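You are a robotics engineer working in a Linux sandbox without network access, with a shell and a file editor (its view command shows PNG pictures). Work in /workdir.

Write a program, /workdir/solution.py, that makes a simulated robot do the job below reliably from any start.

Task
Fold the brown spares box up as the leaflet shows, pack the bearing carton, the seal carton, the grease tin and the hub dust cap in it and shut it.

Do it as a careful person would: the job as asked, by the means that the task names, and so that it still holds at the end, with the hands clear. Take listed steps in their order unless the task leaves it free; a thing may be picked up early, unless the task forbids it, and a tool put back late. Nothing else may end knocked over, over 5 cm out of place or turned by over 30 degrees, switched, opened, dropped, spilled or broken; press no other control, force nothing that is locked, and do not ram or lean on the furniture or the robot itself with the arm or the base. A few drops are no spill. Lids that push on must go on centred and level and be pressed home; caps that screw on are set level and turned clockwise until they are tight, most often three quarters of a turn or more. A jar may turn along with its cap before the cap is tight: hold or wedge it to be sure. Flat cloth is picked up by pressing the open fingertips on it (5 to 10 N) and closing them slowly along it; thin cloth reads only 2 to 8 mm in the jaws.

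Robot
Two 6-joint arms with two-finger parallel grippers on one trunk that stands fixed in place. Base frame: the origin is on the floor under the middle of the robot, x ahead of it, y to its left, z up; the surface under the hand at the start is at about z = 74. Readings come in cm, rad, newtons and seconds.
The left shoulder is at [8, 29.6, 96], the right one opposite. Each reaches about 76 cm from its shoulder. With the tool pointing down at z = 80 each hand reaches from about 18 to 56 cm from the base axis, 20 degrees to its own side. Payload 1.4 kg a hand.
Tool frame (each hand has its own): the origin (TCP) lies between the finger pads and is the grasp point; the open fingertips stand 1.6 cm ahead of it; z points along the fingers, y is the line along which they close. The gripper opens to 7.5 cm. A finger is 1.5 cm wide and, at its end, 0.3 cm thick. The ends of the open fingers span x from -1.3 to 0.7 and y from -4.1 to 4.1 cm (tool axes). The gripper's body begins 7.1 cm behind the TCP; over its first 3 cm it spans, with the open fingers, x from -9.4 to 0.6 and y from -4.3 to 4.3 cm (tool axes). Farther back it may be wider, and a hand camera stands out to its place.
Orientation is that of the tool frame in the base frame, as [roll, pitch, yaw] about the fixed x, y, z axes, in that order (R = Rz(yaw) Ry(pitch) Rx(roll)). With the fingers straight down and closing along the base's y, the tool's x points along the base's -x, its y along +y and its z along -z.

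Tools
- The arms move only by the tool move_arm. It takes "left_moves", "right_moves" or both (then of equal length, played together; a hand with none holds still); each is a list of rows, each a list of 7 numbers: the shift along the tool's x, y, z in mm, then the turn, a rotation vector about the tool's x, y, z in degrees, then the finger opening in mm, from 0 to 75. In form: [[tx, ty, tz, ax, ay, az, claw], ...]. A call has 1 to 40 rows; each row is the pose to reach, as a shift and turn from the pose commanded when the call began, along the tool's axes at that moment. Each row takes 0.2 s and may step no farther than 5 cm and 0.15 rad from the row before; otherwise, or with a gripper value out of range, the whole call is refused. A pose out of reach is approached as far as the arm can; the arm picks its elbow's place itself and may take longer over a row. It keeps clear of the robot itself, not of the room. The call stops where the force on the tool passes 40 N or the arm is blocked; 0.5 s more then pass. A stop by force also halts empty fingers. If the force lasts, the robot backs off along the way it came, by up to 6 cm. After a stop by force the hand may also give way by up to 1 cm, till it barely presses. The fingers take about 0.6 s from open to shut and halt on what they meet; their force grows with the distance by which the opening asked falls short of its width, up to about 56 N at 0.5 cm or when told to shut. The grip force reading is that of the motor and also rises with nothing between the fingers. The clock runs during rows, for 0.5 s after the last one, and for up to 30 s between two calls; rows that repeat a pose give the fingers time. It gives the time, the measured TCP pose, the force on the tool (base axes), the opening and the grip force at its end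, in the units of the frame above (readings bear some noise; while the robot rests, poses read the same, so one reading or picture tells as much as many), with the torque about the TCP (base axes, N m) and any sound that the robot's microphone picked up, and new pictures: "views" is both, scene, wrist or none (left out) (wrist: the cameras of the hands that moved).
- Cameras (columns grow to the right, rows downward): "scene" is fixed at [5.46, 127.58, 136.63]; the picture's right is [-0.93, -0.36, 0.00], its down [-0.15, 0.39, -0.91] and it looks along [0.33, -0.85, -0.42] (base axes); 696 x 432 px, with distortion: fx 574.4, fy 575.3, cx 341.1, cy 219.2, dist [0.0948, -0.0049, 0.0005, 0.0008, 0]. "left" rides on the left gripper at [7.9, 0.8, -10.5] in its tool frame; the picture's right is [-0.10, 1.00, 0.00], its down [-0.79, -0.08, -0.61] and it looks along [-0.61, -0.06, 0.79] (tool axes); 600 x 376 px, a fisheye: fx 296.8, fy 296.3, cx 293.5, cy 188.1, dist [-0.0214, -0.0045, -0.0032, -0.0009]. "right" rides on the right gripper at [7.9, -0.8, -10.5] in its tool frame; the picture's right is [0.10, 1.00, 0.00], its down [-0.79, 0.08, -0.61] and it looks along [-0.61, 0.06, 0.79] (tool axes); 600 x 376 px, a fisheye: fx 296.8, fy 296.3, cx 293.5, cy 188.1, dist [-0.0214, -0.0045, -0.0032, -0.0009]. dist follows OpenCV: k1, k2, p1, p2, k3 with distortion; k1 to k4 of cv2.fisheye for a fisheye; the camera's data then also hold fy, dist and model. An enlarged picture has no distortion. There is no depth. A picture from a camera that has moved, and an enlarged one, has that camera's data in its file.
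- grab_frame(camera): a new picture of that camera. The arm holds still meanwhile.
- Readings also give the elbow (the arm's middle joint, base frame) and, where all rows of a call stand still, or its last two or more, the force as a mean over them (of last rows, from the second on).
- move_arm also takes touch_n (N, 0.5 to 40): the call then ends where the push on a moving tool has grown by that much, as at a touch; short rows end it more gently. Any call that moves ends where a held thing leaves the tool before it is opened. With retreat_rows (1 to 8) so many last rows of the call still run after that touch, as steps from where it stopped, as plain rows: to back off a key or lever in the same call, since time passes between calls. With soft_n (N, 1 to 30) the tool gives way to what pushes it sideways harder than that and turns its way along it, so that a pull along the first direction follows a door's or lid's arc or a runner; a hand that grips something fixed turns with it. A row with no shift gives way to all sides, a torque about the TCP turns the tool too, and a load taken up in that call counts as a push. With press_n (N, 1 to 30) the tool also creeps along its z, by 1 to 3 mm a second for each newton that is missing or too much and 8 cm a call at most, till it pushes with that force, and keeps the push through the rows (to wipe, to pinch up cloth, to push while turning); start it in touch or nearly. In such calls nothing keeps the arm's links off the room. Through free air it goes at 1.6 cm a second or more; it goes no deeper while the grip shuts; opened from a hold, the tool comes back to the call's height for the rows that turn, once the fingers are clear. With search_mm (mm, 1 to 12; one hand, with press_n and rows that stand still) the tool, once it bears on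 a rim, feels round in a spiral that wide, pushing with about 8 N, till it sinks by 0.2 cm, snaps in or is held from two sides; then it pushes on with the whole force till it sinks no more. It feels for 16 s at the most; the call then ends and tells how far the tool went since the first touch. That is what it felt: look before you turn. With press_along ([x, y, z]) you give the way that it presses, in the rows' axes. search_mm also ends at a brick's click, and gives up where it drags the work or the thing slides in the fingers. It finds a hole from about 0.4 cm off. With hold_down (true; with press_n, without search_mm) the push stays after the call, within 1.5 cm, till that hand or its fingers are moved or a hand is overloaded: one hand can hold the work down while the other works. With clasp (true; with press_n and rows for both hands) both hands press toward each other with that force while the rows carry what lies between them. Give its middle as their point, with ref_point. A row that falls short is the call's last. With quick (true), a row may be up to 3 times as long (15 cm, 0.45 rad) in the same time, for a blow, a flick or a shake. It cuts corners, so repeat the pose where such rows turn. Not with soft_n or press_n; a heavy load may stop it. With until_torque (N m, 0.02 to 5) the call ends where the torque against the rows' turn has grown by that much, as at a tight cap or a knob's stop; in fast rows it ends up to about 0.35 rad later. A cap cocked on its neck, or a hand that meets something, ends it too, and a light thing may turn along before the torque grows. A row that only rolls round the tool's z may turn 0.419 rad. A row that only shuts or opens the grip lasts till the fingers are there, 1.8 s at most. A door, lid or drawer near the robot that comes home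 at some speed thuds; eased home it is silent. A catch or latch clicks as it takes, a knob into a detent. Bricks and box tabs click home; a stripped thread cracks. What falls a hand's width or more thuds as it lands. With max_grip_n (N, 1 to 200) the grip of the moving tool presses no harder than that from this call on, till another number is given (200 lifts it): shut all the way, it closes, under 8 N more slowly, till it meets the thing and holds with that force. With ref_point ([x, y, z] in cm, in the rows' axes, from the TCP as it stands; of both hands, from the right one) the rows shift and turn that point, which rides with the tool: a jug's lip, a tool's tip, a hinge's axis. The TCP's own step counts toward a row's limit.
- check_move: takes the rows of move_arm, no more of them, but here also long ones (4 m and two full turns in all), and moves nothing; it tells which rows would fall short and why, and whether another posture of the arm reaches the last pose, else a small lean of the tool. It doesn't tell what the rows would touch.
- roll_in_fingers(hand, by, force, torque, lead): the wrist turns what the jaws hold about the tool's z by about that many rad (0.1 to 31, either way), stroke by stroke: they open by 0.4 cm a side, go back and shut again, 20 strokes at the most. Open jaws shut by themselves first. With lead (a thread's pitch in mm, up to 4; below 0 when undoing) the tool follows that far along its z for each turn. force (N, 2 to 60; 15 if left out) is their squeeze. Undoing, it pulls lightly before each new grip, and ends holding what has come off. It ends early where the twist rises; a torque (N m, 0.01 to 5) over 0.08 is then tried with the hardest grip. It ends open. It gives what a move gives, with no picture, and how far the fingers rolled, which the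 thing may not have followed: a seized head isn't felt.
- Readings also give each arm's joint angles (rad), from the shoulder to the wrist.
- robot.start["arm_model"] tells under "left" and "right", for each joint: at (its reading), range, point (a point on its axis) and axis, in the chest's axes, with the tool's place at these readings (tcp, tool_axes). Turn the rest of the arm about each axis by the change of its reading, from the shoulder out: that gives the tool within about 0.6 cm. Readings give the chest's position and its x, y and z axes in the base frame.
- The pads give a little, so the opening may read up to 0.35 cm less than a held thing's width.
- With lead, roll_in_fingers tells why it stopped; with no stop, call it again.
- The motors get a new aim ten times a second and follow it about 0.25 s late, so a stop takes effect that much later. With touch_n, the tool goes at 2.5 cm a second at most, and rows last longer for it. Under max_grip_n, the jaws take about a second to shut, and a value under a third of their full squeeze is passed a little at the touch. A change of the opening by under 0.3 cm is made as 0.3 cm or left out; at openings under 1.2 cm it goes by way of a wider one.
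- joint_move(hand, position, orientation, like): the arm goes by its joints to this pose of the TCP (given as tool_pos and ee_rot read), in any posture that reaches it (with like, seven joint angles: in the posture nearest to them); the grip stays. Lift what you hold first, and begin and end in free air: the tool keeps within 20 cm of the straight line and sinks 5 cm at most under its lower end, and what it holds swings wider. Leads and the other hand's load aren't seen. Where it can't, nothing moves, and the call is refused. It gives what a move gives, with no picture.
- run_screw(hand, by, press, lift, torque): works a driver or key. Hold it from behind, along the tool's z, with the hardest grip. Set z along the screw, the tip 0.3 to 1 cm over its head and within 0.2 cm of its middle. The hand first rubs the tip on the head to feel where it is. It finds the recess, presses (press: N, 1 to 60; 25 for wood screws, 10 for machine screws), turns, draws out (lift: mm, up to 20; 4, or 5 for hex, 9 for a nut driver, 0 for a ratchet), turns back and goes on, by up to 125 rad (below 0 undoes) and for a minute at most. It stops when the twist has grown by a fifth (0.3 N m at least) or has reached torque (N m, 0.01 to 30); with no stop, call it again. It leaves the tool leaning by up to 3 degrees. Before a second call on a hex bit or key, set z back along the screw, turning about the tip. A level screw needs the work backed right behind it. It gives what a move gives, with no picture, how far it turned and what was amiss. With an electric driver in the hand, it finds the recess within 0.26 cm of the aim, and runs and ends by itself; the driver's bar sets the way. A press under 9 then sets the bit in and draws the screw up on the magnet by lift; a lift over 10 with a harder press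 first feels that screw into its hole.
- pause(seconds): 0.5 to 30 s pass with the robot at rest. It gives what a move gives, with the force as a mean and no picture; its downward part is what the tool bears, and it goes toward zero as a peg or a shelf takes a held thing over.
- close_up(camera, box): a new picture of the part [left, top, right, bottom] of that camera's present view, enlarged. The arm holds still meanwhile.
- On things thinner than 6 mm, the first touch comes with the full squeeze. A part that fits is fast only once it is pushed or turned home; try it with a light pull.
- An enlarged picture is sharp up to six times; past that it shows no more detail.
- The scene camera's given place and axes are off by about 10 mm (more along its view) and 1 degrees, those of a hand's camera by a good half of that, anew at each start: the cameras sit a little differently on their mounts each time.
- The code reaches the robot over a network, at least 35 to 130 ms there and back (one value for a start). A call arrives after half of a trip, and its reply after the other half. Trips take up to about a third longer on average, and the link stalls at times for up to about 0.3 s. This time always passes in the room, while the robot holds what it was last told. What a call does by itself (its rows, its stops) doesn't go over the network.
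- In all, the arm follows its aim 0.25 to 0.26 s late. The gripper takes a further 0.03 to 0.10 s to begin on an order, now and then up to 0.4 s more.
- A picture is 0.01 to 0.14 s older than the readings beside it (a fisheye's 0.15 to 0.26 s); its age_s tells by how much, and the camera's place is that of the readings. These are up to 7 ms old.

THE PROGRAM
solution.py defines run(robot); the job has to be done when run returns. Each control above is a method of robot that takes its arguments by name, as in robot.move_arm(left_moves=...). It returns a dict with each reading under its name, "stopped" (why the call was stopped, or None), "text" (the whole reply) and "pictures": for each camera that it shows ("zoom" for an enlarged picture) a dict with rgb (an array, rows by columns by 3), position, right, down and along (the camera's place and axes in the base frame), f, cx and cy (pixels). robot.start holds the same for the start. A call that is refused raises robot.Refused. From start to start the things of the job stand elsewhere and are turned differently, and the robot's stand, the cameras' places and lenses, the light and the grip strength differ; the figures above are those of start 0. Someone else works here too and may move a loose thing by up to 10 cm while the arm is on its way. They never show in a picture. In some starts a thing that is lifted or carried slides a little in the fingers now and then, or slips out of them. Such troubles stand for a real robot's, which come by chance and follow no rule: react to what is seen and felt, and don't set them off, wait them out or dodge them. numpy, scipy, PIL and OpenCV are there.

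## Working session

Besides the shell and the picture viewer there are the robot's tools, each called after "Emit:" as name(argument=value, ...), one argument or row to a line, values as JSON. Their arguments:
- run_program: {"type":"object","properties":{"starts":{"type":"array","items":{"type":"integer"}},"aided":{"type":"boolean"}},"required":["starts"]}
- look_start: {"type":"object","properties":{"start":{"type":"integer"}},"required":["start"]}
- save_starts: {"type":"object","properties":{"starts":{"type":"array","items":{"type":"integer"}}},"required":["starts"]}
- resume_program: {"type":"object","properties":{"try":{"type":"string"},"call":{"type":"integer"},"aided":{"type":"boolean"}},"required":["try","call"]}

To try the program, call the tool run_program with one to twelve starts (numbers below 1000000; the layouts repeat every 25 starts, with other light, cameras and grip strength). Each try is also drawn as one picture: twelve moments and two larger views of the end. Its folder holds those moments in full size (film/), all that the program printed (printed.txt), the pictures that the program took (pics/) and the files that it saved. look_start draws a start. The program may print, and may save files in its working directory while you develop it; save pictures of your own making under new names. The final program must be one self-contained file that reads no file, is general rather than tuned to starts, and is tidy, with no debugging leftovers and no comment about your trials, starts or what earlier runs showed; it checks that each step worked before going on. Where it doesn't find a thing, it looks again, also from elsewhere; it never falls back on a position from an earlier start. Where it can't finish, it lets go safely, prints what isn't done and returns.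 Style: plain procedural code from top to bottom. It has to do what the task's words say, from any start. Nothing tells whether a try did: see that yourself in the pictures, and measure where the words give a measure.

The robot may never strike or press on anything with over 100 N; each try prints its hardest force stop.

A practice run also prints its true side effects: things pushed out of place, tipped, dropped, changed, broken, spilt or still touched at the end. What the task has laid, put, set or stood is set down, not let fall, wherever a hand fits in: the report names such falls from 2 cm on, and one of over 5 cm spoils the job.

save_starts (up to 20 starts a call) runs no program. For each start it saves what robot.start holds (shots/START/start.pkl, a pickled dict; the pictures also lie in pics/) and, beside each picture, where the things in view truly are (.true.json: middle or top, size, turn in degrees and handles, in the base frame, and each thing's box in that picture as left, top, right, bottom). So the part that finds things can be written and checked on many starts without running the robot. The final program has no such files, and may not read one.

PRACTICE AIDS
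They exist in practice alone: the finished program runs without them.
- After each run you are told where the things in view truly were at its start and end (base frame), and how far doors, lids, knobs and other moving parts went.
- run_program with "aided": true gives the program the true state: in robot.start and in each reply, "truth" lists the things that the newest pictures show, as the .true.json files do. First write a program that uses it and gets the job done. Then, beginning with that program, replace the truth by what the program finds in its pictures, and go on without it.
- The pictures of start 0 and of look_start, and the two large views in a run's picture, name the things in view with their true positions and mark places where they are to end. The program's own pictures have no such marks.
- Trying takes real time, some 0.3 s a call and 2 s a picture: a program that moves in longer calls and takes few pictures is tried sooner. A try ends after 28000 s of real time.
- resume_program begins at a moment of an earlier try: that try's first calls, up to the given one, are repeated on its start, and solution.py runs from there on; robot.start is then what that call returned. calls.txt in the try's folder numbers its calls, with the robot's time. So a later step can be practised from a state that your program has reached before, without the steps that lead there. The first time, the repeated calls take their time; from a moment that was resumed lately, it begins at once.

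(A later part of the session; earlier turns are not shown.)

```bash
cd /workdir && sed -n 1560,1873p solution.py
```

```text
def grip_room(hand, tool, dots):
    """How well a grip suits an arm, the way in and out and the room for the open fingers counted."""
    fingers = finger_balls(7.2)
    spare = min(np.min(cdist(carry(backed(tool, back), fingers[:, :3]), dots).min(1) - fingers[:, 3]) for back in (0, 2, 4))
    return min(3, 4 * (spare + 0.5), *(room(hand, near, dots) for near in (tool, raised(tool, 3), backed(tool, 7))))


def best_grip(name):
    """The margin, heading and lean of the best grip on a part."""
    part = PARTS[name]
    hand, place, dots = part["hand"], part["place"], obstacles(name)
    dots = np.vstack([dots[0], dots[(np.linalg.norm(dots[:, :2] - place[:2], axis=1) < 30) & (dots[:, 2] > TABLE + 0.5)]])
    home, grips = bearing(hand, place), []
    faces = place[2] + np.arange(0, 360, 90) if part["square"] else home + np.arange(-90, 91, 30)
    for face, askew, lean in product(faces, (0, 10, -10, 18, -18) if part["square"] else (0,), (12, 20, 30, 40, 48)):
        aside = abs(wrap(face + askew - home))
        if aside < 100:
            margin = grip_room(hand, part_grip(place, face + askew, lean), dots)
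            grips.append((margin - 0.03 * lean - 0.1 * abs(askew) - 0.005 * aside, margin, face + askew, lean))
    return max(grips)[1:]


def top_of(name):
    return np.r_[PARTS[name]["place"][:2], TABLE + PARTS[name]["height"]]


def drag(name, poses, way, length):
    """Press the fingertips on a part, in the roomiest of some poses, and slide it along a way."""
    hand, dots = PARTS[name]["hand"], obstacles()
    shift, fingers = pose((length + 2) * way), finger_balls(7.5)[:, :3]  # the robot keeps open fingers off its body
    tool = max(poses, key=lambda tool: min(2, from_body(carry(tool, fingers)).min() - 2.5,
                                           *(room(hand, near, dots) for near in (tool, raised(tool, 3), shift @ tool))))
    end = shift @ tool
    swing(hand, raised(tool, 3), 0)
    go({hand: [tool, (tool, 0, -5 * Z), (tool, 0, 2 * way - 5 * Z), end, (end, 0, 0 * Z), raised(end, 4)]}, speed=5)
    PARTS[name]["place"][:2] += length * way[:2]


def pull_in(name):
    """Slide a part that is too far to grip toward the shoulder."""
    hand, top = PARTS[name]["hand"], top_of(name)
    way = -about(Z, bearing(hand, top)) @ X
    drag(name, [hand_pose(hand, top + 0.5 * way, lean, 0, roll) for lean in (40, 48, 58, 68) for roll in (0, 90, -90)], way, 8)


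def pull_out(name):
    """Slide a part that is too near to the robot's body away from it, past the other things."""
    top, others = top_of(name), cKDTree(obstacles(name)[:, :2])
    ways = [about(Z, heading) @ X for heading in (0, 20, -20, 40, -40)]
    way = max(ways, key=lambda way: min(5, others.query(top[:2] + way[:2] * (NEAR_LIMIT + 2 - top[0]) / way[0])[0]))
    poses = [backed(pose(top, about(Y, tilt) @ about(Z, heading) @ DOWN), 1.6)
             for tilt in (20, 28, 34, 40) for heading in (0, 20, -20, 40, -40, 60, -60)]
    drag(name, poses, way, (NEAR_LIMIT + 2 - top[0]) / way[0])


def take(name):
    """Go to a part, looking again when the fingers are just above it, and grip it. Gives the grip's lean."""
    part = PARTS[name]
    hand = part["hand"]
    to_rest(OTHER[hand])
    for _ in range(5):
        find_part(name)
        margin, heading, lean = best_grip(name)
        if margin < 0 and span(hand, part["place"]) > 55:
            pull_in(name)
            continue
        if margin < 1 and part["place"][0] < NEAR_LIMIT:
            pull_out(name)
            continue
        if margin < -2:
            raise Failed(f"there is no room to grip the {name}")
        grip, above = part_grip(part["place"], heading, lean), 3.2 / np.cos(np.radians(lean))
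        swing(hand, backed(grip, 8))
        go({hand: [backed(grip, above)]}, speed=6, rest=2)
        if sight_part(name, False):
            grip = part_grip(part["place"], heading, lean)
            go({hand: [backed(grip, back) for back in (above - 0.5, 0.9, 0.4, 0.15, 0)]}, speed=6, rest=1)
            go({hand: [(grip, 0)]}, speed=30, rest=4, max_grip_n=20)
            if holds(name):
                return lean
            go({hand: [(grip, 75)]}, speed=30, rest=2)
        go({hand: [backed(grip, 8)]})
    raise Failed(f"the {name} could not be gripped")


def holds(name):
    return -0.5 < opening(PARTS[name]["hand"]) - PARTS[name]["width"] < 1.0


def set_down(name, tool):
    hand = PARTS[name]["hand"]
    go({hand: [raised(tool, 1)]}, speed=6)
    go({hand: [(tool, 0, -3 * Z), tool, tool, (tool, 0, 0 * Z)]}, speed=3, rest=1)
    held = holds(name)
    go({hand: [(tool, min(10 * PARTS[name]["width"] + 8, 75))]}, speed=30, rest=2, may_stop=True)
    go({hand: [raised(tool, 8 if span(hand, tool[:3, 3]) < 55 else 4)]})
    ARM[hand]["load"] = np.zeros((0, 4))
    if not held:
        raise Failed(f"the {name} slipped out of the fingers")


def carry_part(name, goal, height):
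    """Carry a gripped part at a height to a pose and set it down; if the way is barred, put it back."""
    part, hand = PARTS[name], PARTS[name]["hand"]
    grip = ARM[hand]["aim"]
    corners = carry(inverse(grip), part_corners(name, part["place"])[::1 if part["square"] else 3])
    ARM[hand]["load"], STATE["taking"] = np.c_[corners, np.full(len(corners), 0.3)], name
    lifted = raised(grip, height if span(hand, part["place"]) < 55 else 3)
    try:
        go({hand: [lifted]})
        swing(hand, raised(goal, height), rest=2)
        if holds(name) and height > 5:
            check_box(hand)
    except Failed:
        if holds(name):
            swing(hand, lifted)
            set_down(name, grip)
        raise
    finally:
        STATE["taking"] = None
    if not holds(name):
        raise Failed(f"the {name} slipped out of the fingers")
    set_down(name, goal)
    moved = goal @ inverse(grip) @ on_table(*part["place"])
    part["place"] = np.array([moved[0, 3], moved[1, 3], np.degrees(np.arctan2(moved[1, 0], moved[0, 0]))])


def park(name):
    """Set a part down beside the robot, out of the way of the folding and within easy reach."""
    part, hand, swept = PARTS[name], PARTS[name]["hand"], swept_ground()
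    to_rest(OTHER[hand])
    find_part(name)
    if swept.query(part["place"][:2])[0] > 7 and span(hand, part["place"]) < 52:
        return
    lean = take(name)
    others = [other["place"][:2] for other in PARTS.values() if other is not part]
    dots, spots = box_dots(), []
    for spot in product(range(24, 60), SIDE[hand] * np.arange(32, 60)):
        spare = min(swept.query(spot)[0] - 5, 1.5 * (STATE["busy"].query(spot)[0] - 3), cdist([spot], others).min() - 8,
                    0.5 * (54 - span(hand, spot)), room(hand, part_grip(spot, bearing(hand, spot), lean), dots[::20]), 4)
        spots.append((spare - 0.02 * np.linalg.norm(spot - part["place"][:2]), spot))
    spot = max(spots)[1]
    carry_part(name, part_grip(spot, bearing(hand, spot), lean), 3.5)


def pack(name):
    """Set a part down in its quarter of the floor: the front hand fills the front row, the other the back row."""
    part, hand = PARTS[name], PARTS[name]["hand"]
    try:
        lean = take(name)
    except Failed:
        if part["missed"] or not is_inside(part["place"]):
            raise
        back_off()
        part["packed"] = on_floor(part["place"])  # it has slipped into the box, and there it may stay
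        return
    in_front = hand == BOX["hands"][0]
    column = sum(other["hand"] == hand and "packed" in other for other in PARTS.values())
    spot, way = np.array([7 * column - 3.5, -3.8 if in_front else 3.4]), from_box(Y if in_front else -X)
    goal = part_grip(carry(box_frame(), [*spot, 0]), np.degrees(np.arctan2(way[1], way[0])), lean)
    below = [other["height"] for other in PARTS.values() if "packed" in other and np.linalg.norm(other["packed"] - spot) < 5.3]
    carry_part(name, raised(goal, 0.3 + max(below, default=0)), 7.5)
    if not sight_part(name, False):
        find_part(name)
    if not is_inside(part["place"]):
        raise Failed(f"the {name} is not in the box")
    part["packed"] = spot


def move_part(name, step):
    """Do a step with a part; after a mishap find the box and the parts again and start the step anew."""
    for _ in range(5):
        try:
            return step(name)
        except Failed as failure:
            print(f"Trying again: {failure}.")
            back_off()
            look()
            survey()
    raise Failed(f"the {name} could not be moved")


# ---------------------------------------------------------------- the steps of the leaflet

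EARS = ("near back ear", "near front ear", "far front ear", "far back ear")
LID_ROW = ("back wall", "lid", "lid flap")


def stand_up(name, station):
    """Fold a side wall or a lid wing upright. Like each step below, it does one thing and tells whether all was done already."""
    if BOX["angles"][name] > 82:
        return True
    if not is_at(station):
        slide_to(station)
    elif lift(name):
        crease(name)


def lift_inner_wall():
    """Lift the inner wall's edge while the ears are not yet in the hand's way."""
    if is_at(FOR_FRONT):
        return lift("inner wall")
    slide_to(FOR_FRONT)


def fold_ears():
    names = [name for name in EARS if BOX["angles"][name] < 55]
    if not names:
        return True
    if not is_at(FOR_FRONT):
        slide_to(FOR_FRONT)
    elif names == [EARS[-1]]:
        turn_ears(names, BOX["hands"][1])
    else:
        turn_ears([name for name in names if name != EARS[-1]], BOX["hands"][0])


def fold_front():
    if BOX["angles"]["front wall"] > 82 and BOX["angles"]["wall top"] > 70:
        BOX["angles"].update(LATCHED)
        return True
    if not is_at(FOR_FRONT):
        slide_to(FOR_FRONT)
    elif BOX["angles"]["front wall"] > 25:
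        roll_over()
    elif lift("inner wall"):
        raise_front()


def fold_back():
    back, lid, flap = (BOX["angles"][name] for name in LID_ROW)
    if back > 12 and back + lid + flap > 75:
        return True
    if not is_at(FOR_LID):
        slide_to(FOR_LID)
    elif lift("lid flap"):
        raise_lid()


def shut():
    back, lid = BOX["angles"]["back wall"], BOX["angles"]["lid"]
    if back > 80 and back + lid > 175:
        return True
    if back > 70 and back + lid > 162:  # the flap is in, but not yet home
        press_lid()
    elif STATE.pop("lid tried", False):  # a wing may have caught on a side wall that leans in
        for name in SIDES:
            slide_to(FOR_LID, [name])
    elif not is_at(FOR_LID):
        slide_to(FOR_LID)
    else:
        shut_lid()
        STATE["lid tried"] = True


def work(what, panels, step, *arguments):
    """Go on with a step, looking at the box and the panels after each move, until it is seen to be done."""
    for _ in range(12):
        try:
            if step(*arguments):
                return
            look(*panels)
        except Failed as failure:
            print(f"Trying again: {failure}.")
            STATE["out of reach"] = "reach" in str(failure)
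            back_off()
            look(*panels)
    raise Failed(f"{what} could not be done")


def fold_box():
    calibrate()
    survey()
    for name in sorted(PARTS, key=lambda name: -abs(PARTS[name]["place"][1])):
        move_part(name, park)
    look()
    for side in ("near", "far"):
        work(f"the {side} side wall", (f"{side} side", f"{side} front ear", f"{side} back ear"), stand_up, f"{side} side", FOR_SIDES)
    work("lifting the inner wall", ("inner wall",), lift_inner_wall)
    work("the ears", EARS, fold_ears)
    work("the front wall", ("front wall", "inner wall"), fold_front)
    for name in ("far lid wing", "near lid wing"):
        work(f"the {name}", (name,), stand_up, name, FOR_WINGS)
    work("the back wall", LID_ROW, fold_back)


def pack_parts():
    for name in sorted(PARTS, key=lambda name: BOX["hands"].index(PARTS[name]["hand"])):
        move_part(name, pack)


def shut_box():
    look(*LID_ROW)
    work("shutting the lid", LID_ROW, shut)


def run(robot):
    start_arms(robot)
    to_do = {"folding the box": fold_box, "packing the parts": pack_parts, "shutting the box": shut_box}
    try:
        for what in list(to_do):
            to_do[what]()
            del to_do[what]
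        print("The box is folded, packed and shut.")
    except Exception as failure:
        print(f"Not done: {', '.join(to_do)}, because {failure}.")
        back_off()
    for hand in HANDS:
        try:
            to_rest(hand)
        except Failed as failure:
            print(f"The {hand} hand stays where it is: {failure}.")
```

View /workdir/runs/082_start8018/film.png

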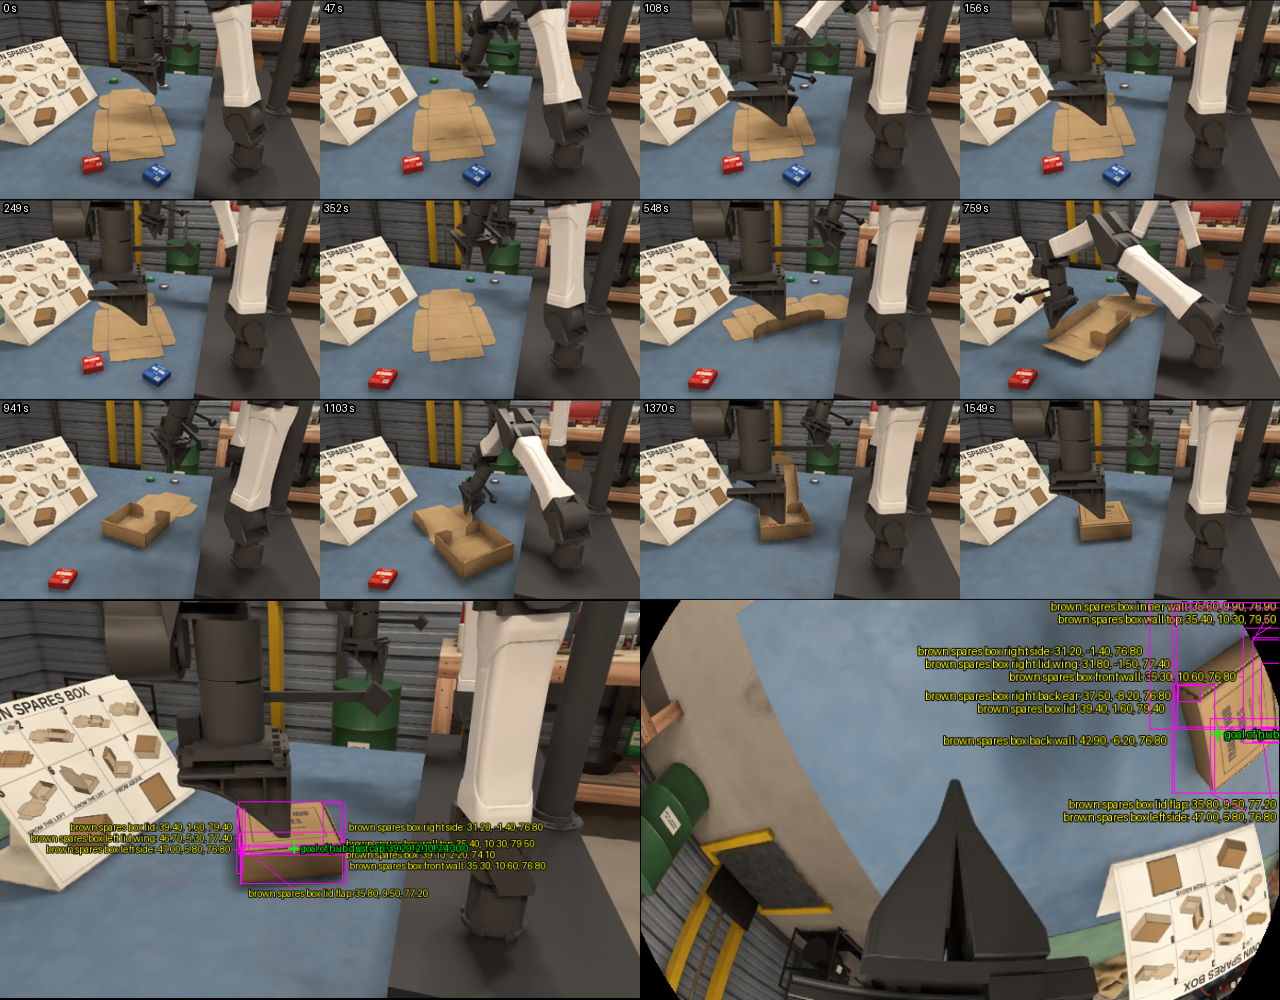

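Emit:
run_program(
  starts=[8022,91313,47218,250002,633301,812345,120520,777706,305510,999999,56404,424217],
)

```text
start 8022: the program ran to its end; ended at 1466 s after 611 calls; force stops 0; side effects: none; picture: runs/083_start8022/film.png
truly, at the start (base frame, cm): brown spares box middle [41.0, -0.3, 74.1], turned -143.0 degrees; bearing carton middle [69.1, 28.5, 75.0], turned -96.0 degrees; brown spares box inside top [41.1, -0.4, 74.3], turned -143.0 degrees; seal carton middle [59.9, 40.7, 74.9], turned -153.0 degrees; grease tin middle [64.7, -42.8, 75.1], turned 173.0 degrees; hub dust cap middle [39.7, -35.1, 75.1], turned -38.0 degrees; brown spares box right side middle [32.0, -7.2, 74.1], turned to 0.0 degrees (shut 90.0, open 0.0); brown spares box right back ear middle [39.2, -16.5, 74.1], turned to 0.0 degrees (shut 90.0, open 0.0); brown spares box right front ear middle [24.9, 2.2, 74.1], turned to -0.0 degrees (shut 90.0, open 0.0); brown spares box back wall middle [48.2, -9.7, 74.1], turned to -0.0 degrees (shut 90.0, open 0.0); brown spares box right lid wing middle [47.1, -25.2, 74.1], turned to 0.0 degrees (shut 90.0, open 0.0); brown spares box front wall middle [33.8, 9.1, 74.1], turned to -0.0 degrees (shut 90.0, open 0.0); brown spares box wall top middle [32.0, 11.5, 74.1], turned to -0.0 degrees (shut 90.0, open 0.0); brown spares box lid middle [55.1, -18.6, 74.1], turned to 0.0 degrees (shut 90.0, open 0.0); brown spares box inner wall middle [30.2, 13.8, 74.1], turned to -0.0 degrees (shut 90.0, open 0.0); brown spares box left side middle [50.0, 6.6, 74.1], turned to 0.0 degrees (shut 90.0, open 0.0)
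truly, at the end (base frame, cm): brown spares box middle [39.6, 2.6, 74.1], turned -158.0 degrees; brown spares box inside top [39.6, 2.5, 74.3], turned -158.0 degrees; brown spares box wall top middle [36.3, 10.9, 79.5], turned to 88.4 degrees (shut 90.0, open 0.0); brown spares box front wall middle [36.1, 11.2, 76.8], turned to 89.5 degrees (shut 90.0, open 0.0); brown spares box left front ear middle [41.6, 13.0, 76.8], turned to 89.6 degrees (shut 90.0, open 0.0); brown spares box inner wall middle [36.4, 10.5, 76.9], turned to 91.2 degrees (shut 90.0, open 0.0); brown spares box lid flap middle [36.6, 10.1, 77.3], turned to 87.2 degrees (shut 90.0, open 0.0); brown spares box right back ear middle [37.5, -7.7, 76.8], turned to 89.9 degrees (shut 90.0, open 0.0); brown spares box back wall middle [43.0, -5.9, 76.8], turned to 87.8 degrees (shut 90.0, open 0.0); brown spares box lid middle [39.8, 2.0, 79.5], turned to 92.1 degrees (shut 90.0, open 0.0); brown spares box right lid wing middle [32.1, -0.7, 77.4], turned to 90.0 degrees (shut 90.0, open 0.0); brown spares box left lid wing middle [47.2, 5.4, 77.4], turned to 92.4 degrees (shut 90.0, open 0.0); brown spares box left side middle [47.6, 5.9, 76.8], turned to 89.3 degrees (shut 90.0, open 0.0); brown spares box right side middle [31.5, -0.6, 76.8], turned to 89.3 degrees (shut 90.0, open 0.0)
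truly, parts that move: brown spares box right side turns from 90 (shut) to 0 (open) degrees: 0 at the start, 0 to 150.5 on the way, 89.3 at the end; brown spares box right back ear turns from 90 (shut) to 0 (open) degrees: 0 at the start, -36.9 to 160.9 on the way, 89.9 at the end; brown spares box right front ear turns from 90 (shut) to 0 (open) degrees: -0 at the start, -36.5 to 152.5 on the way, 89.6 at the end; brown spares box back wall turns from 90 (shut) to 0 (open) degrees: -0 at the start, -1.4 to 90.6 on the way, 87.8 at the end; brown spares box right lid wing turns from 90 (shut) to 0 (open) degrees: 0 at the start, 0 to 152.8 on the way, 90 at the end; brown spares box front wall turns from 90 (shut) to 0 (open) degrees: -0 at the start, -0.3 to 90.6 on the way, 89.5 at the end; brown spares box wall top turns from 90 (shut) to 0 (open) degrees: -0 at the start, -2 to 90.1 on the way, 88.4 at the end; brown spares box lid turns from 90 (shut) to 0 (open) degrees: 0 at the start, -1.6 to 92.1 on the way, 92.1 at the end
Trying again: the grease tin slipped out of the fingers.
The box is folded, packed and shut.

start 91313: the program ran to its end; ended at 1456 s after 596 calls; force stops 0; side effects: none; picture: runs/083_start91313/film.png
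truly, at the start (base frame, cm): brown spares box middle [37.8, -10.6, 74.1], turned -32.0 degrees; bearing carton middle [35.9, 19.7, 75.0], turned -155.0 degrees; brown spares box inside top [37.9, -10.5, 74.3], turned -32.0 degrees; seal carton middle [36.1, 29.4, 74.9], turned 132.0 degrees; grease tin middle [64.6, -38.7, 75.1], turned 145.0 degrees; hub dust cap middle [61.4, -56.7, 75.1], turned 11.0 degrees; brown spares box left back ear middle [34.4, 5.3, 74.1], turned to 0.0 degrees (shut 90.0, open 0.0); brown spares box left lid wing middle [41.4, 14.7, 74.1], turned to 0.0 degrees (shut 90.0, open 0.0); brown spares box left side middle [28.2, -4.7, 74.1], turned to 0.0 degrees (shut 90.0, open 0.0); brown spares box back wall middle [44.0, -0.6, 74.1], turned to -0.0 degrees (shut 90.0, open 0.0); brown spares box lid middle [50.0, 9.0, 74.1], turned to 0.0 degrees (shut 90.0, open 0.0); brown spares box left front ear middle [22.0, -14.7, 74.1], turned to -0.0 degrees (shut 90.0, open 0.0); brown spares box right back ear middle [53.6, -6.6, 74.1], turned to 0.0 degrees (shut 90.0, open 0.0); brown spares box lid flap middle [55.7, 18.2, 74.1], turned to 0.0 degrees (shut 90.0, open 0.0); brown spares box right lid wing middle [58.9, 3.9, 74.1], turned to 0.0 degrees (shut 90.0, open 0.0); brown spares box inner wall middle [28.4, -25.7, 74.1], turned to -0.0 degrees (shut 90.0, open 0.0)
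truly, at the end (base frame, cm): brown spares box middle [38.9, -2.2, 74.1], turned -24.0 degrees; brown spares box inside top [39.0, -2.0, 74.3], turned -24.0 degrees; brown spares box wall top middle [35.4, -10.3, 79.5], turned to 88.6 degrees (shut 90.0, open 0.0); brown spares box front wall middle [35.2, -10.6, 76.8], turned to 89.5 degrees (shut 90.0, open 0.0); brown spares box inner wall middle [35.5, -10.0, 76.9], turned to 90.8 degrees (shut 90.0, open 0.0); brown spares box lid flap middle [35.7, -9.5, 77.2], turned to 87.1 degrees (shut 90.0, open 0.0); brown spares box left back ear middle [37.3, 8.2, 76.8], turned to 89.5 degrees (shut 90.0, open 0.0); brown spares box back wall middle [42.7, 6.3, 76.8], turned to 87.6 degrees (shut 90.0, open 0.0); brown spares box left lid wing middle [31.6, 1.4, 77.4], turned to 89.8 degrees (shut 90.0, open 0.0); brown spares box left side middle [31.0, 1.3, 76.8], turned to 89.3 degrees (shut 90.0, open 0.0); brown spares box lid middle [39.2, -1.5, 79.4], turned to 92.4 degrees (shut 90.0, open 0.0); brown spares box right lid wing middle [46.5, -5.2, 77.4], turned to 91.6 degrees (shut 90.0, open 0.0); brown spares box right side middle [46.9, -5.7, 76.8], turned to 89.9 degrees (shut 90.0, open 0.0)
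truly, parts that move: brown spares box left back ear turns from 90 (shut) to 0 (open) degrees: 0 at the start, -37.2 to 161.7 on the way, 89.5 at the end; brown spares box left lid wing turns from 90 (shut) to 0 (open) degrees: 0 at the start, 0 to 152.5 on the way, 89.8 at the end; brown spares box left side turns from 90 (shut) to 0 (open) degrees: 0 at the start, 0 to 150.6 on the way, 89.3 at the end; brown spares box back wall turns from 90 (shut) to 0 (open) degrees: -0 at the start, -1 to 90.6 on the way, 87.6 at the end; brown spares box lid turns from 90 (shut) to 0 (open) degrees: 0 at the start, -0.8 to 92.4 on the way, 92.4 at the end; brown spares box left front ear turns from 90 (shut) to 0 (open) degrees: -0 at the start, -36.8 to 152.3 on the way, 89.6 at the end; brown spares box right back ear turns from 90 (shut) to 0 (open) degrees: 0 at the start, -40.3 to 158.2 on the way, 89.5 at the end; brown spares box lid flap turns from 90 (shut) to 0 (open) degrees: 0 at the start, -15.6 to 108 on the way, 87.1 at the end
Trying again: the hub dust cap slipped out of the fingers.
The box is folded, packed and shut.

start 47218: the program ran to its end; ended at 1348 s after 543 calls; force stops 0; side effects: none; picture: runs/083_start47218/film.png
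truly, at the start (base frame, cm): brown spares box middle [43.2, 3.3, 74.1], turned -156.0 degrees; bearing carton middle [46.3, 28.2, 75.0], turned -147.0 degrees; brown spares box inside top [43.3, 3.1, 74.3], turned -156.0 degrees; seal carton middle [27.5, 27.8, 74.9], turned 154.0 degrees; grease tin middle [67.8, -38.0, 75.1], turned -42.0 degrees; hub dust cap middle [40.0, -37.7, 75.1], turned 105.0 degrees; brown spares box right lid wing middle [43.5, -22.4, 74.1], turned to 0.0 degrees (shut 90.0, open 0.0); brown spares box right back ear middle [37.8, -12.1, 74.1], turned to 0.0 degrees (shut 90.0, open 0.0); brown spares box lid middle [52.8, -17.8, 74.1], turned to 0.0 degrees (shut 90.0, open 0.0); brown spares box right front ear middle [28.1, 9.3, 74.1], turned to -0.0 degrees (shut 90.0, open 0.0); brown spares box back wall middle [48.1, -7.5, 74.1], turned to -0.0 degrees (shut 90.0, open 0.0); brown spares box lid flap middle [57.2, -27.7, 74.1], turned to 0.0 degrees (shut 90.0, open 0.0); brown spares box right side middle [32.9, -1.4, 74.1], turned to 0.0 degrees (shut 90.0, open 0.0); brown spares box front wall middle [38.4, 14.0, 74.1], turned to -0.0 degrees (shut 90.0, open 0.0); brown spares box wall top middle [37.2, 16.8, 74.1], turned to -0.0 degrees (shut 90.0, open 0.0); brown spares box inner wall middle [35.9, 19.4, 74.1], turned to -0.0 degrees (shut 90.0, open 0.0)
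truly, at the end (base frame, cm): brown spares box middle [40.1, 1.6, 74.1], turned -157.0 degrees; brown spares box inside top [40.1, 1.5, 74.3], turned -157.0 degrees; brown spares box wall top middle [36.6, 9.8, 79.5], turned to 88.2 degrees (shut 90.0, open 0.0); brown spares box front wall middle [36.4, 10.1, 76.8], turned to 89.5 degrees (shut 90.0, open 0.0); brown spares box left front ear middle [41.8, 12.0, 76.8], turned to 89.6 degrees (shut 90.0, open 0.0); brown spares box inner wall middle [36.7, 9.4, 76.9], turned to 91.3 degrees (shut 90.0, open 0.0); brown spares box lid flap middle [36.9, 9.0, 77.3], turned to 87.1 degrees (shut 90.0, open 0.0); brown spares box right back ear middle [38.3, -8.8, 76.8], turned to 89.6 degrees (shut 90.0, open 0.0); brown spares box back wall middle [43.7, -6.9, 76.8], turned to 87.6 degrees (shut 90.0, open 0.0); brown spares box right lid wing middle [32.7, -1.9, 77.4], turned to 89.6 degrees (shut 90.0, open 0.0); brown spares box right side middle [32.1, -1.8, 76.8], turned to 89.3 degrees (shut 90.0, open 0.0); brown spares box lid middle [40.3, 1.0, 79.5], turned to 92.3 degrees (shut 90.0, open 0.0); brown spares box left lid wing middle [47.7, 4.5, 77.4], turned to 91.8 degrees (shut 90.0, open 0.0); brown spares box left side middle [48.0, 5.0, 76.8], turned to 89.9 degrees (shut 90.0, open 0.0)
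truly, parts that move: brown spares box right lid wing turns from 90 (shut) to 0 (open) degrees: 0 at the start, 0 to 152.2 on the way, 89.6 at the end; brown spares box right back ear turns from 90 (shut) to 0 (open) degrees: 0 at the start, -35.4 to 161.2 on the way, 89.6 at the end; brown spares box lid turns from 90 (shut) to 0 (open) degrees: 0 at the start, -1.8 to 92.3 on the way, 92.3 at the end; brown spares box right front ear turns from 90 (shut) to 0 (open) degrees: -0 at the start, -34.9 to 152.5 on the way, 89.6 at the end; brown spares box back wall turns from 90 (shut) to 0 (open) degrees: -0 at the start, -1.3 to 90.6 on the way, 87.6 at the end; brown spares box lid flap turns from 90 (shut) to 0 (open) degrees: 0 at the start, -16.6 to 108.9 on the way, 87.1 at the end; brown spares box right side turns from 90 (shut) to 0 (open) degrees: 0 at the start, 0 to 149.8 on the way, 89.3 at the end; brown spares box front wall turns from 90 (shut) to 0 (open) degrees: -0 at the start, -0.3 to 90.6 on the way, 89.5 at the end
The box is folded, packed and shut.

start 250002: the program ran to its end; ended at 1366 s after 535 calls; force stops 0; side effects: none; picture: runs/083_start250002/film.png
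truly, at the start (base frame, cm): brown spares box middle [50.2, 14.8, 74.1], turned 164.0 degrees; bearing carton middle [67.0, 43.5, 75.0], turned 107.0 degrees; brown spares box inside top [50.1, 14.6, 74.3], turned 164.0 degrees; seal carton middle [29.4, 16.0, 74.9], turned 5.0 degrees; grease tin middle [62.4, -21.3, 75.1], turned -30.0 degrees; hub dust cap middle [25.6, -19.5, 75.1], turned 105.0 degrees; brown spares box right lid wing middle [33.7, -4.9, 74.1], turned to 0.0 degrees (shut 90.0, open 0.0); brown spares box right back ear middle [36.0, 6.6, 74.1], turned to 0.0 degrees (shut 90.0, open 0.0); brown spares box lid middle [43.7, -7.4, 74.1], turned to 0.0 degrees (shut 90.0, open 0.0); brown spares box right side middle [39.3, 17.9, 74.1], turned to 0.0 degrees (shut 90.0, open 0.0); brown spares box lid flap middle [40.7, -17.8, 74.1], turned to 0.0 degrees (shut 90.0, open 0.0); brown spares box right front ear middle [42.6, 29.2, 74.1], turned to -0.0 degrees (shut 90.0, open 0.0); brown spares box back wall middle [46.8, 3.4, 74.1], turned to -0.0 degrees (shut 90.0, open 0.0); brown spares box front wall middle [53.5, 26.1, 74.1], turned to -0.0 degrees (shut 90.0, open 0.0); brown spares box left lid wing middle [53.5, -10.6, 74.1], turned to 0.0 degrees (shut 90.0, open 0.0); brown spares box wall top middle [54.3, 29.0, 74.1], turned to -0.0 degrees (shut 90.0, open 0.0)
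truly, at the end (base frame, cm): brown spares box middle [39.1, 1.3, 74.1], turned -159.0 degrees; bearing carton middle [40.3, 6.2, 75.3], turned 21.0 degrees; brown spares box wall top middle [35.9, 9.6, 79.5], turned to 89.2 degrees (shut 90.0, open 0.0); brown spares box front wall middle [35.8, 9.9, 76.8], turned to 89.5 degrees (shut 90.0, open 0.0); brown spares box left front ear middle [41.2, 11.6, 76.8], turned to 89.6 degrees (shut 90.0, open 0.0); brown spares box inner wall middle [36.1, 9.2, 76.8], turned to 90.4 degrees (shut 90.0, open 0.0); brown spares box lid flap middle [36.2, 8.8, 77.3], turned to 87.2 degrees (shut 90.0, open 0.0); brown spares box right front ear middle [30.6, 7.5, 76.8], turned to 89.6 degrees (shut 90.0, open 0.0); brown spares box right back ear middle [36.9, -9.0, 76.8], turned to 89.5 degrees (shut 90.0, open 0.0); brown spares box back wall middle [42.4, -7.3, 76.8], turned to 87.7 degrees (shut 90.0, open 0.0); brown spares box right lid wing middle [31.6, -1.9, 77.4], turned to 91.3 degrees (shut 90.0, open 0.0); brown spares box right side middle [31.0, -1.8, 76.8], turned to 89.3 degrees (shut 90.0, open 0.0); brown spares box lid middle [39.4, 0.7, 79.5], turned to 92.2 degrees (shut 90.0, open 0.0); brown spares box left lid wing middle [46.8, 3.9, 77.4], turned to 91.5 degrees (shut 90.0, open 0.0); brown spares box left side middle [47.2, 4.4, 76.8], turned to 90.4 degrees (shut 90.0, open 0.0)
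truly, parts that move: brown spares box right lid wing turns from 90 (shut) to 0 (open) degrees: 0 at the start, 0 to 155.4 on the way, 91.3 at the end; brown spares box right back ear turns from 90 (shut) to 0 (open) degrees: 0 at the start, -36.8 to 161 on the way, 89.5 at the end; brown spares box lid turns from 90 (shut) to 0 (open) degrees: 0 at the start, -0.3 to 92.2 on the way, 92.2 at the end; brown spares box right side turns from 90 (shut) to 0 (open) degrees: 0 at the start, 0 to 150.4 on the way, 89.3 at the end; brown spares box lid flap turns from 90 (shut) to 0 (open) degrees: 0 at the start, -14.3 to 108.5 on the way, 87.2 at the end; brown spares box right front ear turns from 90 (shut) to 0 (open) degrees: -0 at the start, -36.4 to 152.5 on the way, 89.6 at the end; brown spares box back wall turns from 90 (shut) to 0 (open) degrees: -0 at the start, -1.3 to 90.6 on the way, 87.7 at the end; brown spares box front wall turns from 90 (shut) to 0 (open) degrees: -0 at the start, -0.4 to 90.5 on the way, 89.5 at the end
The box is folded, packed and shut.

start 633301: the program ran to its end; ended at 1299 s after 527 calls; force stops 0; side effects: none; picture: runs/083_start633301/film.png
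truly, at the start (base frame, cm): brown spares box middle [42.2, -10.9, 74.1], turned 27.0 degrees; bearing carton middle [32.6, 29.3, 75.0], turned 118.0 degrees; brown spares box inside top [42.1, -10.7, 74.3], turned 27.0 degrees; seal carton middle [55.0, 20.8, 74.9], turned -18.0 degrees; grease tin middle [31.3, -33.2, 75.1], turned 98.0 degrees; hub dust cap middle [66.8, -37.1, 75.1], turned -113.0 degrees; brown spares box lid middle [31.9, 9.8, 74.1], turned to 0.0 degrees (shut 90.0, open 0.0); brown spares box left lid wing middle [22.5, 5.5, 74.1], turned to 0.0 degrees (shut 90.0, open 0.0); brown spares box right lid wing middle [40.9, 14.7, 74.1], turned to 0.0 degrees (shut 90.0, open 0.0); brown spares box lid flap middle [27.0, 19.5, 74.1], turned to 0.0 degrees (shut 90.0, open 0.0); brown spares box back wall middle [36.9, -0.3, 74.1], turned to -0.0 degrees (shut 90.0, open 0.0); brown spares box left back ear middle [26.8, -5.4, 74.1], turned to 0.0 degrees (shut 90.0, open 0.0); brown spares box right back ear middle [47.1, 4.7, 74.1], turned to 0.0 degrees (shut 90.0, open 0.0); brown spares box left side middle [32.1, -15.9, 74.1], turned to 0.0 degrees (shut 90.0, open 0.0); brown spares box left front ear middle [37.3, -26.4, 74.1], turned to -0.0 degrees (shut 90.0, open 0.0); brown spares box front wall middle [47.5, -21.5, 74.1], turned to -0.0 degrees (shut 90.0, open 0.0)
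truly, at the end (base frame, cm): brown spares box middle [39.4, -2.2, 74.1], turned -21.0 degrees; brown spares box inside top [39.5, -2.1, 74.3], turned -21.0 degrees; brown spares box wall top middle [36.3, -10.5, 79.5], turned to 86.9 degrees (shut 90.0, open 0.0); brown spares box front wall middle [36.1, -10.8, 76.8], turned to 89.5 degrees (shut 90.0, open 0.0); brown spares box inner wall middle [36.4, -10.1, 76.9], turned to 92.3 degrees (shut 90.0, open 0.0); brown spares box lid flap middle [36.5, -9.7, 77.1], turned to 87.4 degrees (shut 90.0, open 0.0); brown spares box left back ear middle [37.2, 8.1, 76.8], turned to 90.1 degrees (shut 90.0, open 0.0); brown spares box back wall middle [42.7, 6.4, 76.8], turned to 88.1 degrees (shut 90.0, open 0.0); brown spares box lid middle [39.7, -1.6, 79.4], turned to 92.5 degrees (shut 90.0, open 0.0); brown spares box right lid wing middle [47.1, -4.8, 77.3], turned to 92.4 degrees (shut 90.0, open 0.0); brown spares box right side middle [47.5, -5.3, 76.8], turned to 89.4 degrees (shut 90.0, open 0.0); brown spares box left lid wing middle [31.9, 1.0, 77.3], turned to 90.1 degrees (shut 90.0, open 0.0); brown spares box left side middle [31.3, 0.9, 76.8], turned to 89.4 degrees (shut 90.0, open 0.0)
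truly, parts that move: brown spares box lid turns from 90 (shut) to 0 (open) degrees: 0 at the start, -1.2 to 92.5 on the way, 92.5 at the end; brown spares box left lid wing turns from 90 (shut) to 0 (open) degrees: 0 at the start, 0 to 153.1 on the way, 90.1 at the end; brown spares box right lid wing turns from 90 (shut) to 0 (open) degrees: 0 at the start, 0 to 157.3 on the way, 92.4 at the end; brown spares box lid flap turns from 90 (shut) to 0 (open) degrees: 0 at the start, -14.7 to 112.3 on the way, 87.4 at the end; brown spares box back wall turns from 90 (shut) to 0 (open) degrees: -0 at the start, -1.2 to 90.6 on the way, 88.1 at the end; brown spares box left back ear turns from 90 (shut) to 0 (open) degrees: 0 at the start, -30 to 161.3 on the way, 90.1 at the end; brown spares box right back ear turns from 90 (shut) to 0 (open) degrees: 0 at the start, -39.3 to 156.4 on the way, 89.5 at the end; brown spares box left side turns from 90 (shut) to 0 (open) degrees: 0 at the start, 0 to 148.7 on the way, 89.4 at the end
The box is folded, packed and shut.

start 812345: the program ran to its end; ended at 1340 s after 538 calls; force stops 1, the hardest at 40 N; side effects: none; picture: runs/083_start812345/film.png
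truly, at the start (base frame, cm): brown spares box middle [50.2, 10.2, 74.1], turned -169.0 degrees; bearing carton middle [26.2, 35.9, 75.0], turned -70.0 degrees; brown spares box inside top [50.2, 10.0, 74.3], turned -169.0 degrees; seal carton middle [55.9, 52.3, 74.9], turned -156.0 degrees; grease tin middle [24.4, -17.2, 75.1], turned 16.0 degrees; hub dust cap middle [46.5, -36.7, 75.1], turned -132.0 degrees; brown spares box right front ear middle [36.8, 19.6, 74.1], turned to -0.0 degrees (shut 90.0, open 0.0); brown spares box right back ear middle [41.3, -3.5, 74.1], turned to 0.0 degrees (shut 90.0, open 0.0); brown spares box right lid wing middle [44.5, -14.8, 74.1], turned to 0.0 degrees (shut 90.0, open 0.0); brown spares box inner wall middle [46.8, 27.6, 74.1], turned to -0.0 degrees (shut 90.0, open 0.0); brown spares box wall top middle [47.4, 24.7, 74.1], turned to -0.0 degrees (shut 90.0, open 0.0); brown spares box right side middle [39.0, 8.0, 74.1], turned to 0.0 degrees (shut 90.0, open 0.0); brown spares box front wall middle [47.9, 21.8, 74.1], turned to -0.0 degrees (shut 90.0, open 0.0); brown spares box back wall middle [52.4, -1.4, 74.1], turned to -0.0 degrees (shut 90.0, open 0.0); brown spares box lid middle [54.5, -12.5, 74.1], turned to 0.0 degrees (shut 90.0, open 0.0); brown spares box lid flap middle [56.6, -23.2, 74.1], turned to 0.0 degrees (shut 90.0, open 0.0)
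truly, at the end (base frame, cm): brown spares box middle [39.7, 1.7, 74.1], turned -157.0 degrees; brown spares box inside top [39.8, 1.6, 74.3], turned -157.0 degrees; seal carton middle [34.5, 4.0, 75.2], turned 112.0 degrees; brown spares box wall top middle [36.4, 9.9, 79.5], turned to 86.5 degrees (shut 90.0, open 0.0); brown spares box front wall middle [36.2, 10.2, 76.8], turned to 89.5 degrees (shut 90.0, open 0.0); brown spares box left front ear middle [41.7, 12.1, 76.8], turned to 89.6 degrees (shut 90.0, open 0.0); brown spares box inner wall middle [36.5, 9.6, 76.9], turned to 93.0 degrees (shut 90.0, open 0.0); brown spares box lid flap middle [36.7, 9.1, 77.3], turned to 87.2 degrees (shut 90.0, open 0.0); brown spares box right back ear middle [37.8, -8.6, 76.8], turned to 89.7 degrees (shut 90.0, open 0.0); brown spares box back wall middle [43.3, -6.8, 76.8], turned to 87.6 degrees (shut 90.0, open 0.0); brown spares box right lid wing middle [32.4, -1.7, 77.4], turned to 91.5 degrees (shut 90.0, open 0.0); brown spares box lid middle [40.0, 1.1, 79.5], turned to 92.3 degrees (shut 90.0, open 0.0); brown spares box right side middle [31.7, -1.6, 76.8], turned to 89.3 degrees (shut 90.0, open 0.0); brown spares box left lid wing middle [47.4, 4.5, 77.4], turned to 92.4 degrees (shut 90.0, open 0.0); brown spares box left side middle [47.7, 5.0, 76.8], turned to 89.8 degrees (shut 90.0, open 0.0)
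truly, parts that move: brown spares box right front ear turns from 90 (shut) to 0 (open) degrees: -0 at the start, -36.9 to 152.2 on the way, 89.6 at the end; brown spares box right back ear turns from 90 (shut) to 0 (open) degrees: 0 at the start, -37.3 to 161.3 on the way, 89.7 at the end; brown spares box right lid wing turns from 90 (shut) to 0 (open) degrees: 0 at the start, 0 to 155.9 on the way, 91.5 at the end; brown spares box inner wall turns from 90 (shut) to 0 (open) degrees: -0 at the start, -0.3 to 131.3 on the way, 93 at the end; brown spares box wall top turns from 90 (shut) to 0 (open) degrees: -0 at the start, -2.3 to 88.7 on the way, 86.5 at the end; brown spares box right side turns from 90 (shut) to 0 (open) degrees: 0 at the start, 0 to 150.6 on the way, 89.3 at the end; brown spares box front wall turns from 90 (shut) to 0 (open) degrees: -0 at the start, -0.5 to 90.6 on the way, 89.5 at the end; brown spares box back wall turns from 90 (shut) to 0 (open) degrees: -0 at the start, -1.4 to 90.6 on the way, 87.6 at the end
Trying again: a move was cut short: stopped in row 1 (left hand): the force on the tool passed its limit at 40 N (the readings are from after the stop); the commanded pose is now the measured one.
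the left hand is at the end of its reach
the left hand is at the end of its reach
The box is folded, packed and shut.

start 120520: the program ran to its end; ended at 1148 s after 444 calls; force stops 1, the hardest at 40 N; side effects: none; picture: runs/083_start120520/film.png
truly, at the start (base frame, cm): brown spares box middle [50.2, 10.2, 74.1], turned -169.0 degrees; bearing carton middle [26.2, 35.9, 75.0], turned -70.0 degrees; brown spares box inside top [50.2, 10.0, 74.3], turned -169.0 degrees; seal carton middle [55.9, 52.3, 74.9], turned -156.0 degrees; grease tin middle [24.4, -17.2, 75.1], turned 16.0 degrees; hub dust cap middle [46.5, -36.7, 75.1], turned -132.0 degrees; brown spares box right front ear middle [36.8, 19.6, 74.1], turned to -0.0 degrees (shut 90.0, open 0.0); brown spares box right back ear middle [41.3, -3.5, 74.1], turned to 0.0 degrees (shut 90.0, open 0.0); brown spares box right lid wing middle [44.5, -14.8, 74.1], turned to 0.0 degrees (shut 90.0, open 0.0); brown spares box wall top middle [47.4, 24.7, 74.1], turned to -0.0 degrees (shut 90.0, open 0.0); brown spares box inner wall middle [46.8, 27.6, 74.1], turned to -0.0 degrees (shut 90.0, open 0.0); brown spares box front wall middle [47.9, 21.8, 74.1], turned to -0.0 degrees (shut 90.0, open 0.0); brown spares box right side middle [39.0, 8.0, 74.1], turned to 0.0 degrees (shut 90.0, open 0.0); brown spares box back wall middle [52.4, -1.4, 74.1], turned to -0.0 degrees (shut 90.0, open 0.0); brown spares box lid middle [54.5, -12.5, 74.1], turned to 0.0 degrees (shut 90.0, open 0.0); brown spares box left front ear middle [59.0, 23.8, 74.1], turned to -0.0 degrees (shut 90.0, open 0.0)
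truly, at the end (base frame, cm): brown spares box middle [31.8, 17.3, 74.2], turned -135.0 degrees; bearing carton middle [33.9, 45.2, 75.0], turned 30.0 degrees; brown spares box inside top [31.9, 17.2, 74.3], turned -135.0 degrees; seal carton middle [48.8, 49.3, 74.9], turned -155.0 degrees; grease tin middle [31.9, -44.2, 75.1], turned -63.0 degrees; hub dust cap middle [42.8, -42.6, 75.1], turned -141.0 degrees; brown spares box left front ear middle [29.6, 27.6, 76.8], turned to 89.6 degrees (shut 90.0, open 0.0); brown spares box wall top middle [25.5, 23.5, 79.5], turned to 88.2 degrees (shut 90.0, open 0.0); brown spares box front wall middle [25.3, 23.7, 76.8], turned to 89.5 degrees (shut 90.0, open 0.0); brown spares box inner wall middle [25.8, 23.2, 76.9], turned to 91.0 degrees (shut 90.0, open 0.0); brown spares box left side middle [37.9, 23.4, 76.8], turned to 89.2 degrees (shut 90.0, open 0.0); brown spares box left back ear middle [42.1, 15.2, 76.9], turned to 91.0 degrees (shut 90.0, open 0.0); brown spares box right side middle [25.7, 11.1, 76.8], turned to 89.2 degrees (shut 90.0, open 0.0); brown spares box right back ear middle [33.9, 7.1, 76.9], turned to 94.1 degrees (shut 90.0, open 0.0); brown spares box back wall middle [40.2, 8.9, 74.2], turned to -0.1 degrees (shut 90.0, open 0.0); brown spares box right lid wing middle [41.2, -6.6, 74.2], turned to 0.3 degrees (shut 90.0, open 0.0)
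truly, parts that move: brown spares box right front ear turns from 90 (shut) to 0 (open) degrees: -0 at the start, -34.2 to 152.4 on the way, 89.6 at the end; brown spares box right back ear turns from 90 (shut) to 0 (open) degrees: 0 at the start, -34.6 to 161.3 on the way, 94.1 at the end; brown spares box right lid wing turns from 90 (shut) to 0 (open) degrees: 0 at the start, 0 to 0.3 on the way, 0.3 at the end; brown spares box wall top turns from 90 (shut) to 0 (open) degrees: -0 at the start, -2.1 to 89.3 on the way, 88.2 at the end; brown spares box inner wall turns from 90 (shut) to 0 (open) degrees: -0 at the start, -0 to 127.8 on the way, 91 at the end; brown spares box front wall turns from 90 (shut) to 0 (open) degrees: -0 at the start, -0.2 to 90.6 on the way, 89.5 at the end; brown spares box right side turns from 90 (shut) to 0 (open) degrees: 0 at the start, 0 to 149.8 on the way, 89.2 at the end; brown spares box back wall turns from 90 (shut) to 0 (open) degrees: -0 at the start, -0.6 to 0.7 on the way, -0.1 at the end
Trying again: a move was cut short: out of reach.
Trying again: the box has moved.
the left hand is at the end of its reach
Trying again: the box has moved.
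the left hand is at the end of its reach
Trying again: the box has moved.
the left hand is at the end of its reach
Trying again: the box has moved.
the left hand is at the end of its reach
Trying again: the box has moved.
the left hand is at the end of its reach
Trying again: the box has moved.
the left hand is at the end of its reach
Trying again: the box has moved.
the left hand is at the end of its reach
Trying again: the box has moved.
the left hand is at the end of its reach
Trying again: the box has moved.
the left hand is at the end of its reach
Trying again: the box has moved.
a move was cut short: stopped in row 6 (left hand): the force on the tool passed its limit at 40 N (the readings are from after the stop); the commanded pose is now the measured one
the left hand is at the end of its reach
Not done: folding the box, packing the parts, shutting the box, because the far lid wing could not be done.

start 777706: the program ran to its end; ended at 1387 s after 545 calls; force stops 1, the hardest at 40 N; side effects: none; picture: runs/083_start777706/film.png
truly, at the start (base frame, cm): brown spares box middle [47.0, -9.5, 74.1], turned 6.0 degrees; bearing carton middle [27.1, 23.2, 75.0], turned 175.0 degrees; brown spares box inside top [47.0, -9.3, 74.3], turned 6.0 degrees; seal carton middle [71.0, 26.6, 74.9], turned -118.0 degrees; grease tin middle [44.8, -43.1, 75.1], turned -4.0 degrees; hub dust cap middle [30.3, -32.7, 75.1], turned -163.0 degrees; brown spares box left front ear middle [37.0, -22.3, 74.1], turned to -0.0 degrees (shut 90.0, open 0.0); brown spares box left back ear middle [34.6, 1.1, 74.1], turned to 0.0 degrees (shut 90.0, open 0.0); brown spares box left lid wing middle [34.5, 12.8, 74.1], turned to 0.0 degrees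 (shut 90.0, open 0.0); brown spares box left side middle [35.8, -10.6, 74.1], turned to 0.0 degrees (shut 90.0, open 0.0); brown spares box front wall middle [48.2, -21.3, 74.1], turned to -0.0 degrees (shut 90.0, open 0.0); brown spares box wall top middle [48.5, -24.2, 74.1], turned to -0.0 degrees (shut 90.0, open 0.0); brown spares box inner wall middle [48.8, -27.2, 74.1], turned to -0.0 degrees (shut 90.0, open 0.0); brown spares box back wall middle [45.9, 2.3, 74.1], turned to -0.0 degrees (shut 90.0, open 0.0); brown spares box lid middle [44.7, 13.5, 74.1], turned to 0.0 degrees (shut 90.0, open 0.0); brown spares box lid flap middle [43.7, 24.3, 74.1], turned to 0.0 degrees (shut 90.0, open 0.0)
truly, at the end (base frame, cm): brown spares box middle [38.4, -2.4, 74.1], turned -25.0 degrees; brown spares box wall top middle [34.7, -10.4, 79.5], turned to 90.1 degrees (shut 90.0, open 0.0); brown spares box front wall middle [34.6, -10.7, 76.8], turned to 89.5 degrees (shut 90.0, open 0.0); brown spares box inner wall middle [34.9, -10.1, 76.8], turned to 89.5 degrees (shut 90.0, open 0.0); brown spares box lid flap middle [35.1, -9.7, 77.2], turned to 86.8 degrees (shut 90.0, open 0.0); brown spares box left back ear middle [36.9, 8.1, 76.8], turned to 89.5 degrees (shut 90.0, open 0.0); brown spares box back wall middle [42.3, 6.1, 76.8], turned to 87.6 degrees (shut 90.0, open 0.0); brown spares box left lid wing middle [31.1, 1.4, 77.4], turned to 90.2 degrees (shut 90.0, open 0.0); brown spares box lid middle [38.7, -1.7, 79.4], turned to 92.5 degrees (shut 90.0, open 0.0); brown spares box left side middle [30.5, 1.3, 76.8], turned to 89.4 degrees (shut 90.0, open 0.0); brown spares box right side middle [46.3, -6.0, 76.8], turned to 90.2 degrees (shut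 90.0, open 0.0); brown spares box right lid wing middle [45.9, -5.4, 77.4], turned to 92.8 degrees (shut 90.0, open 0.0)
truly, parts that move: brown spares box left front ear turns from 90 (shut) to 0 (open) degrees: -0 at the start, -32.2 to 151.8 on the way, 89.6 at the end; brown spares box left back ear turns from 90 (shut) to 0 (open) degrees: 0 at the start, -32.6 to 161.8 on the way, 89.5 at the end; brown spares box left lid wing turns from 90 (shut) to 0 (open) degrees: 0 at the start, 0 to 153 on the way, 90.2 at the end; brown spares box left side turns from 90 (shut) to 0 (open) degrees: 0 at the start, 0 to 149.3 on the way, 89.4 at the end; brown spares box front wall turns from 90 (shut) to 0 (open) degrees: -0 at the start, -0.3 to 90.5 on the way, 89.5 at the end; brown spares box wall top turns from 90 (shut) to 0 (open) degrees: -0 at the start, -2.1 to 91.3 on the way, 90.1 at the end; brown spares box inner wall turns from 90 (shut) to 0 (open) degrees: -0 at the start, -0 to 127.8 on the way, 89.5 at the end; brown spares box back wall turns from 90 (shut) to 0 (open) degrees: -0 at the start, -1.4 to 90.6 on the way, 87.6 at the end
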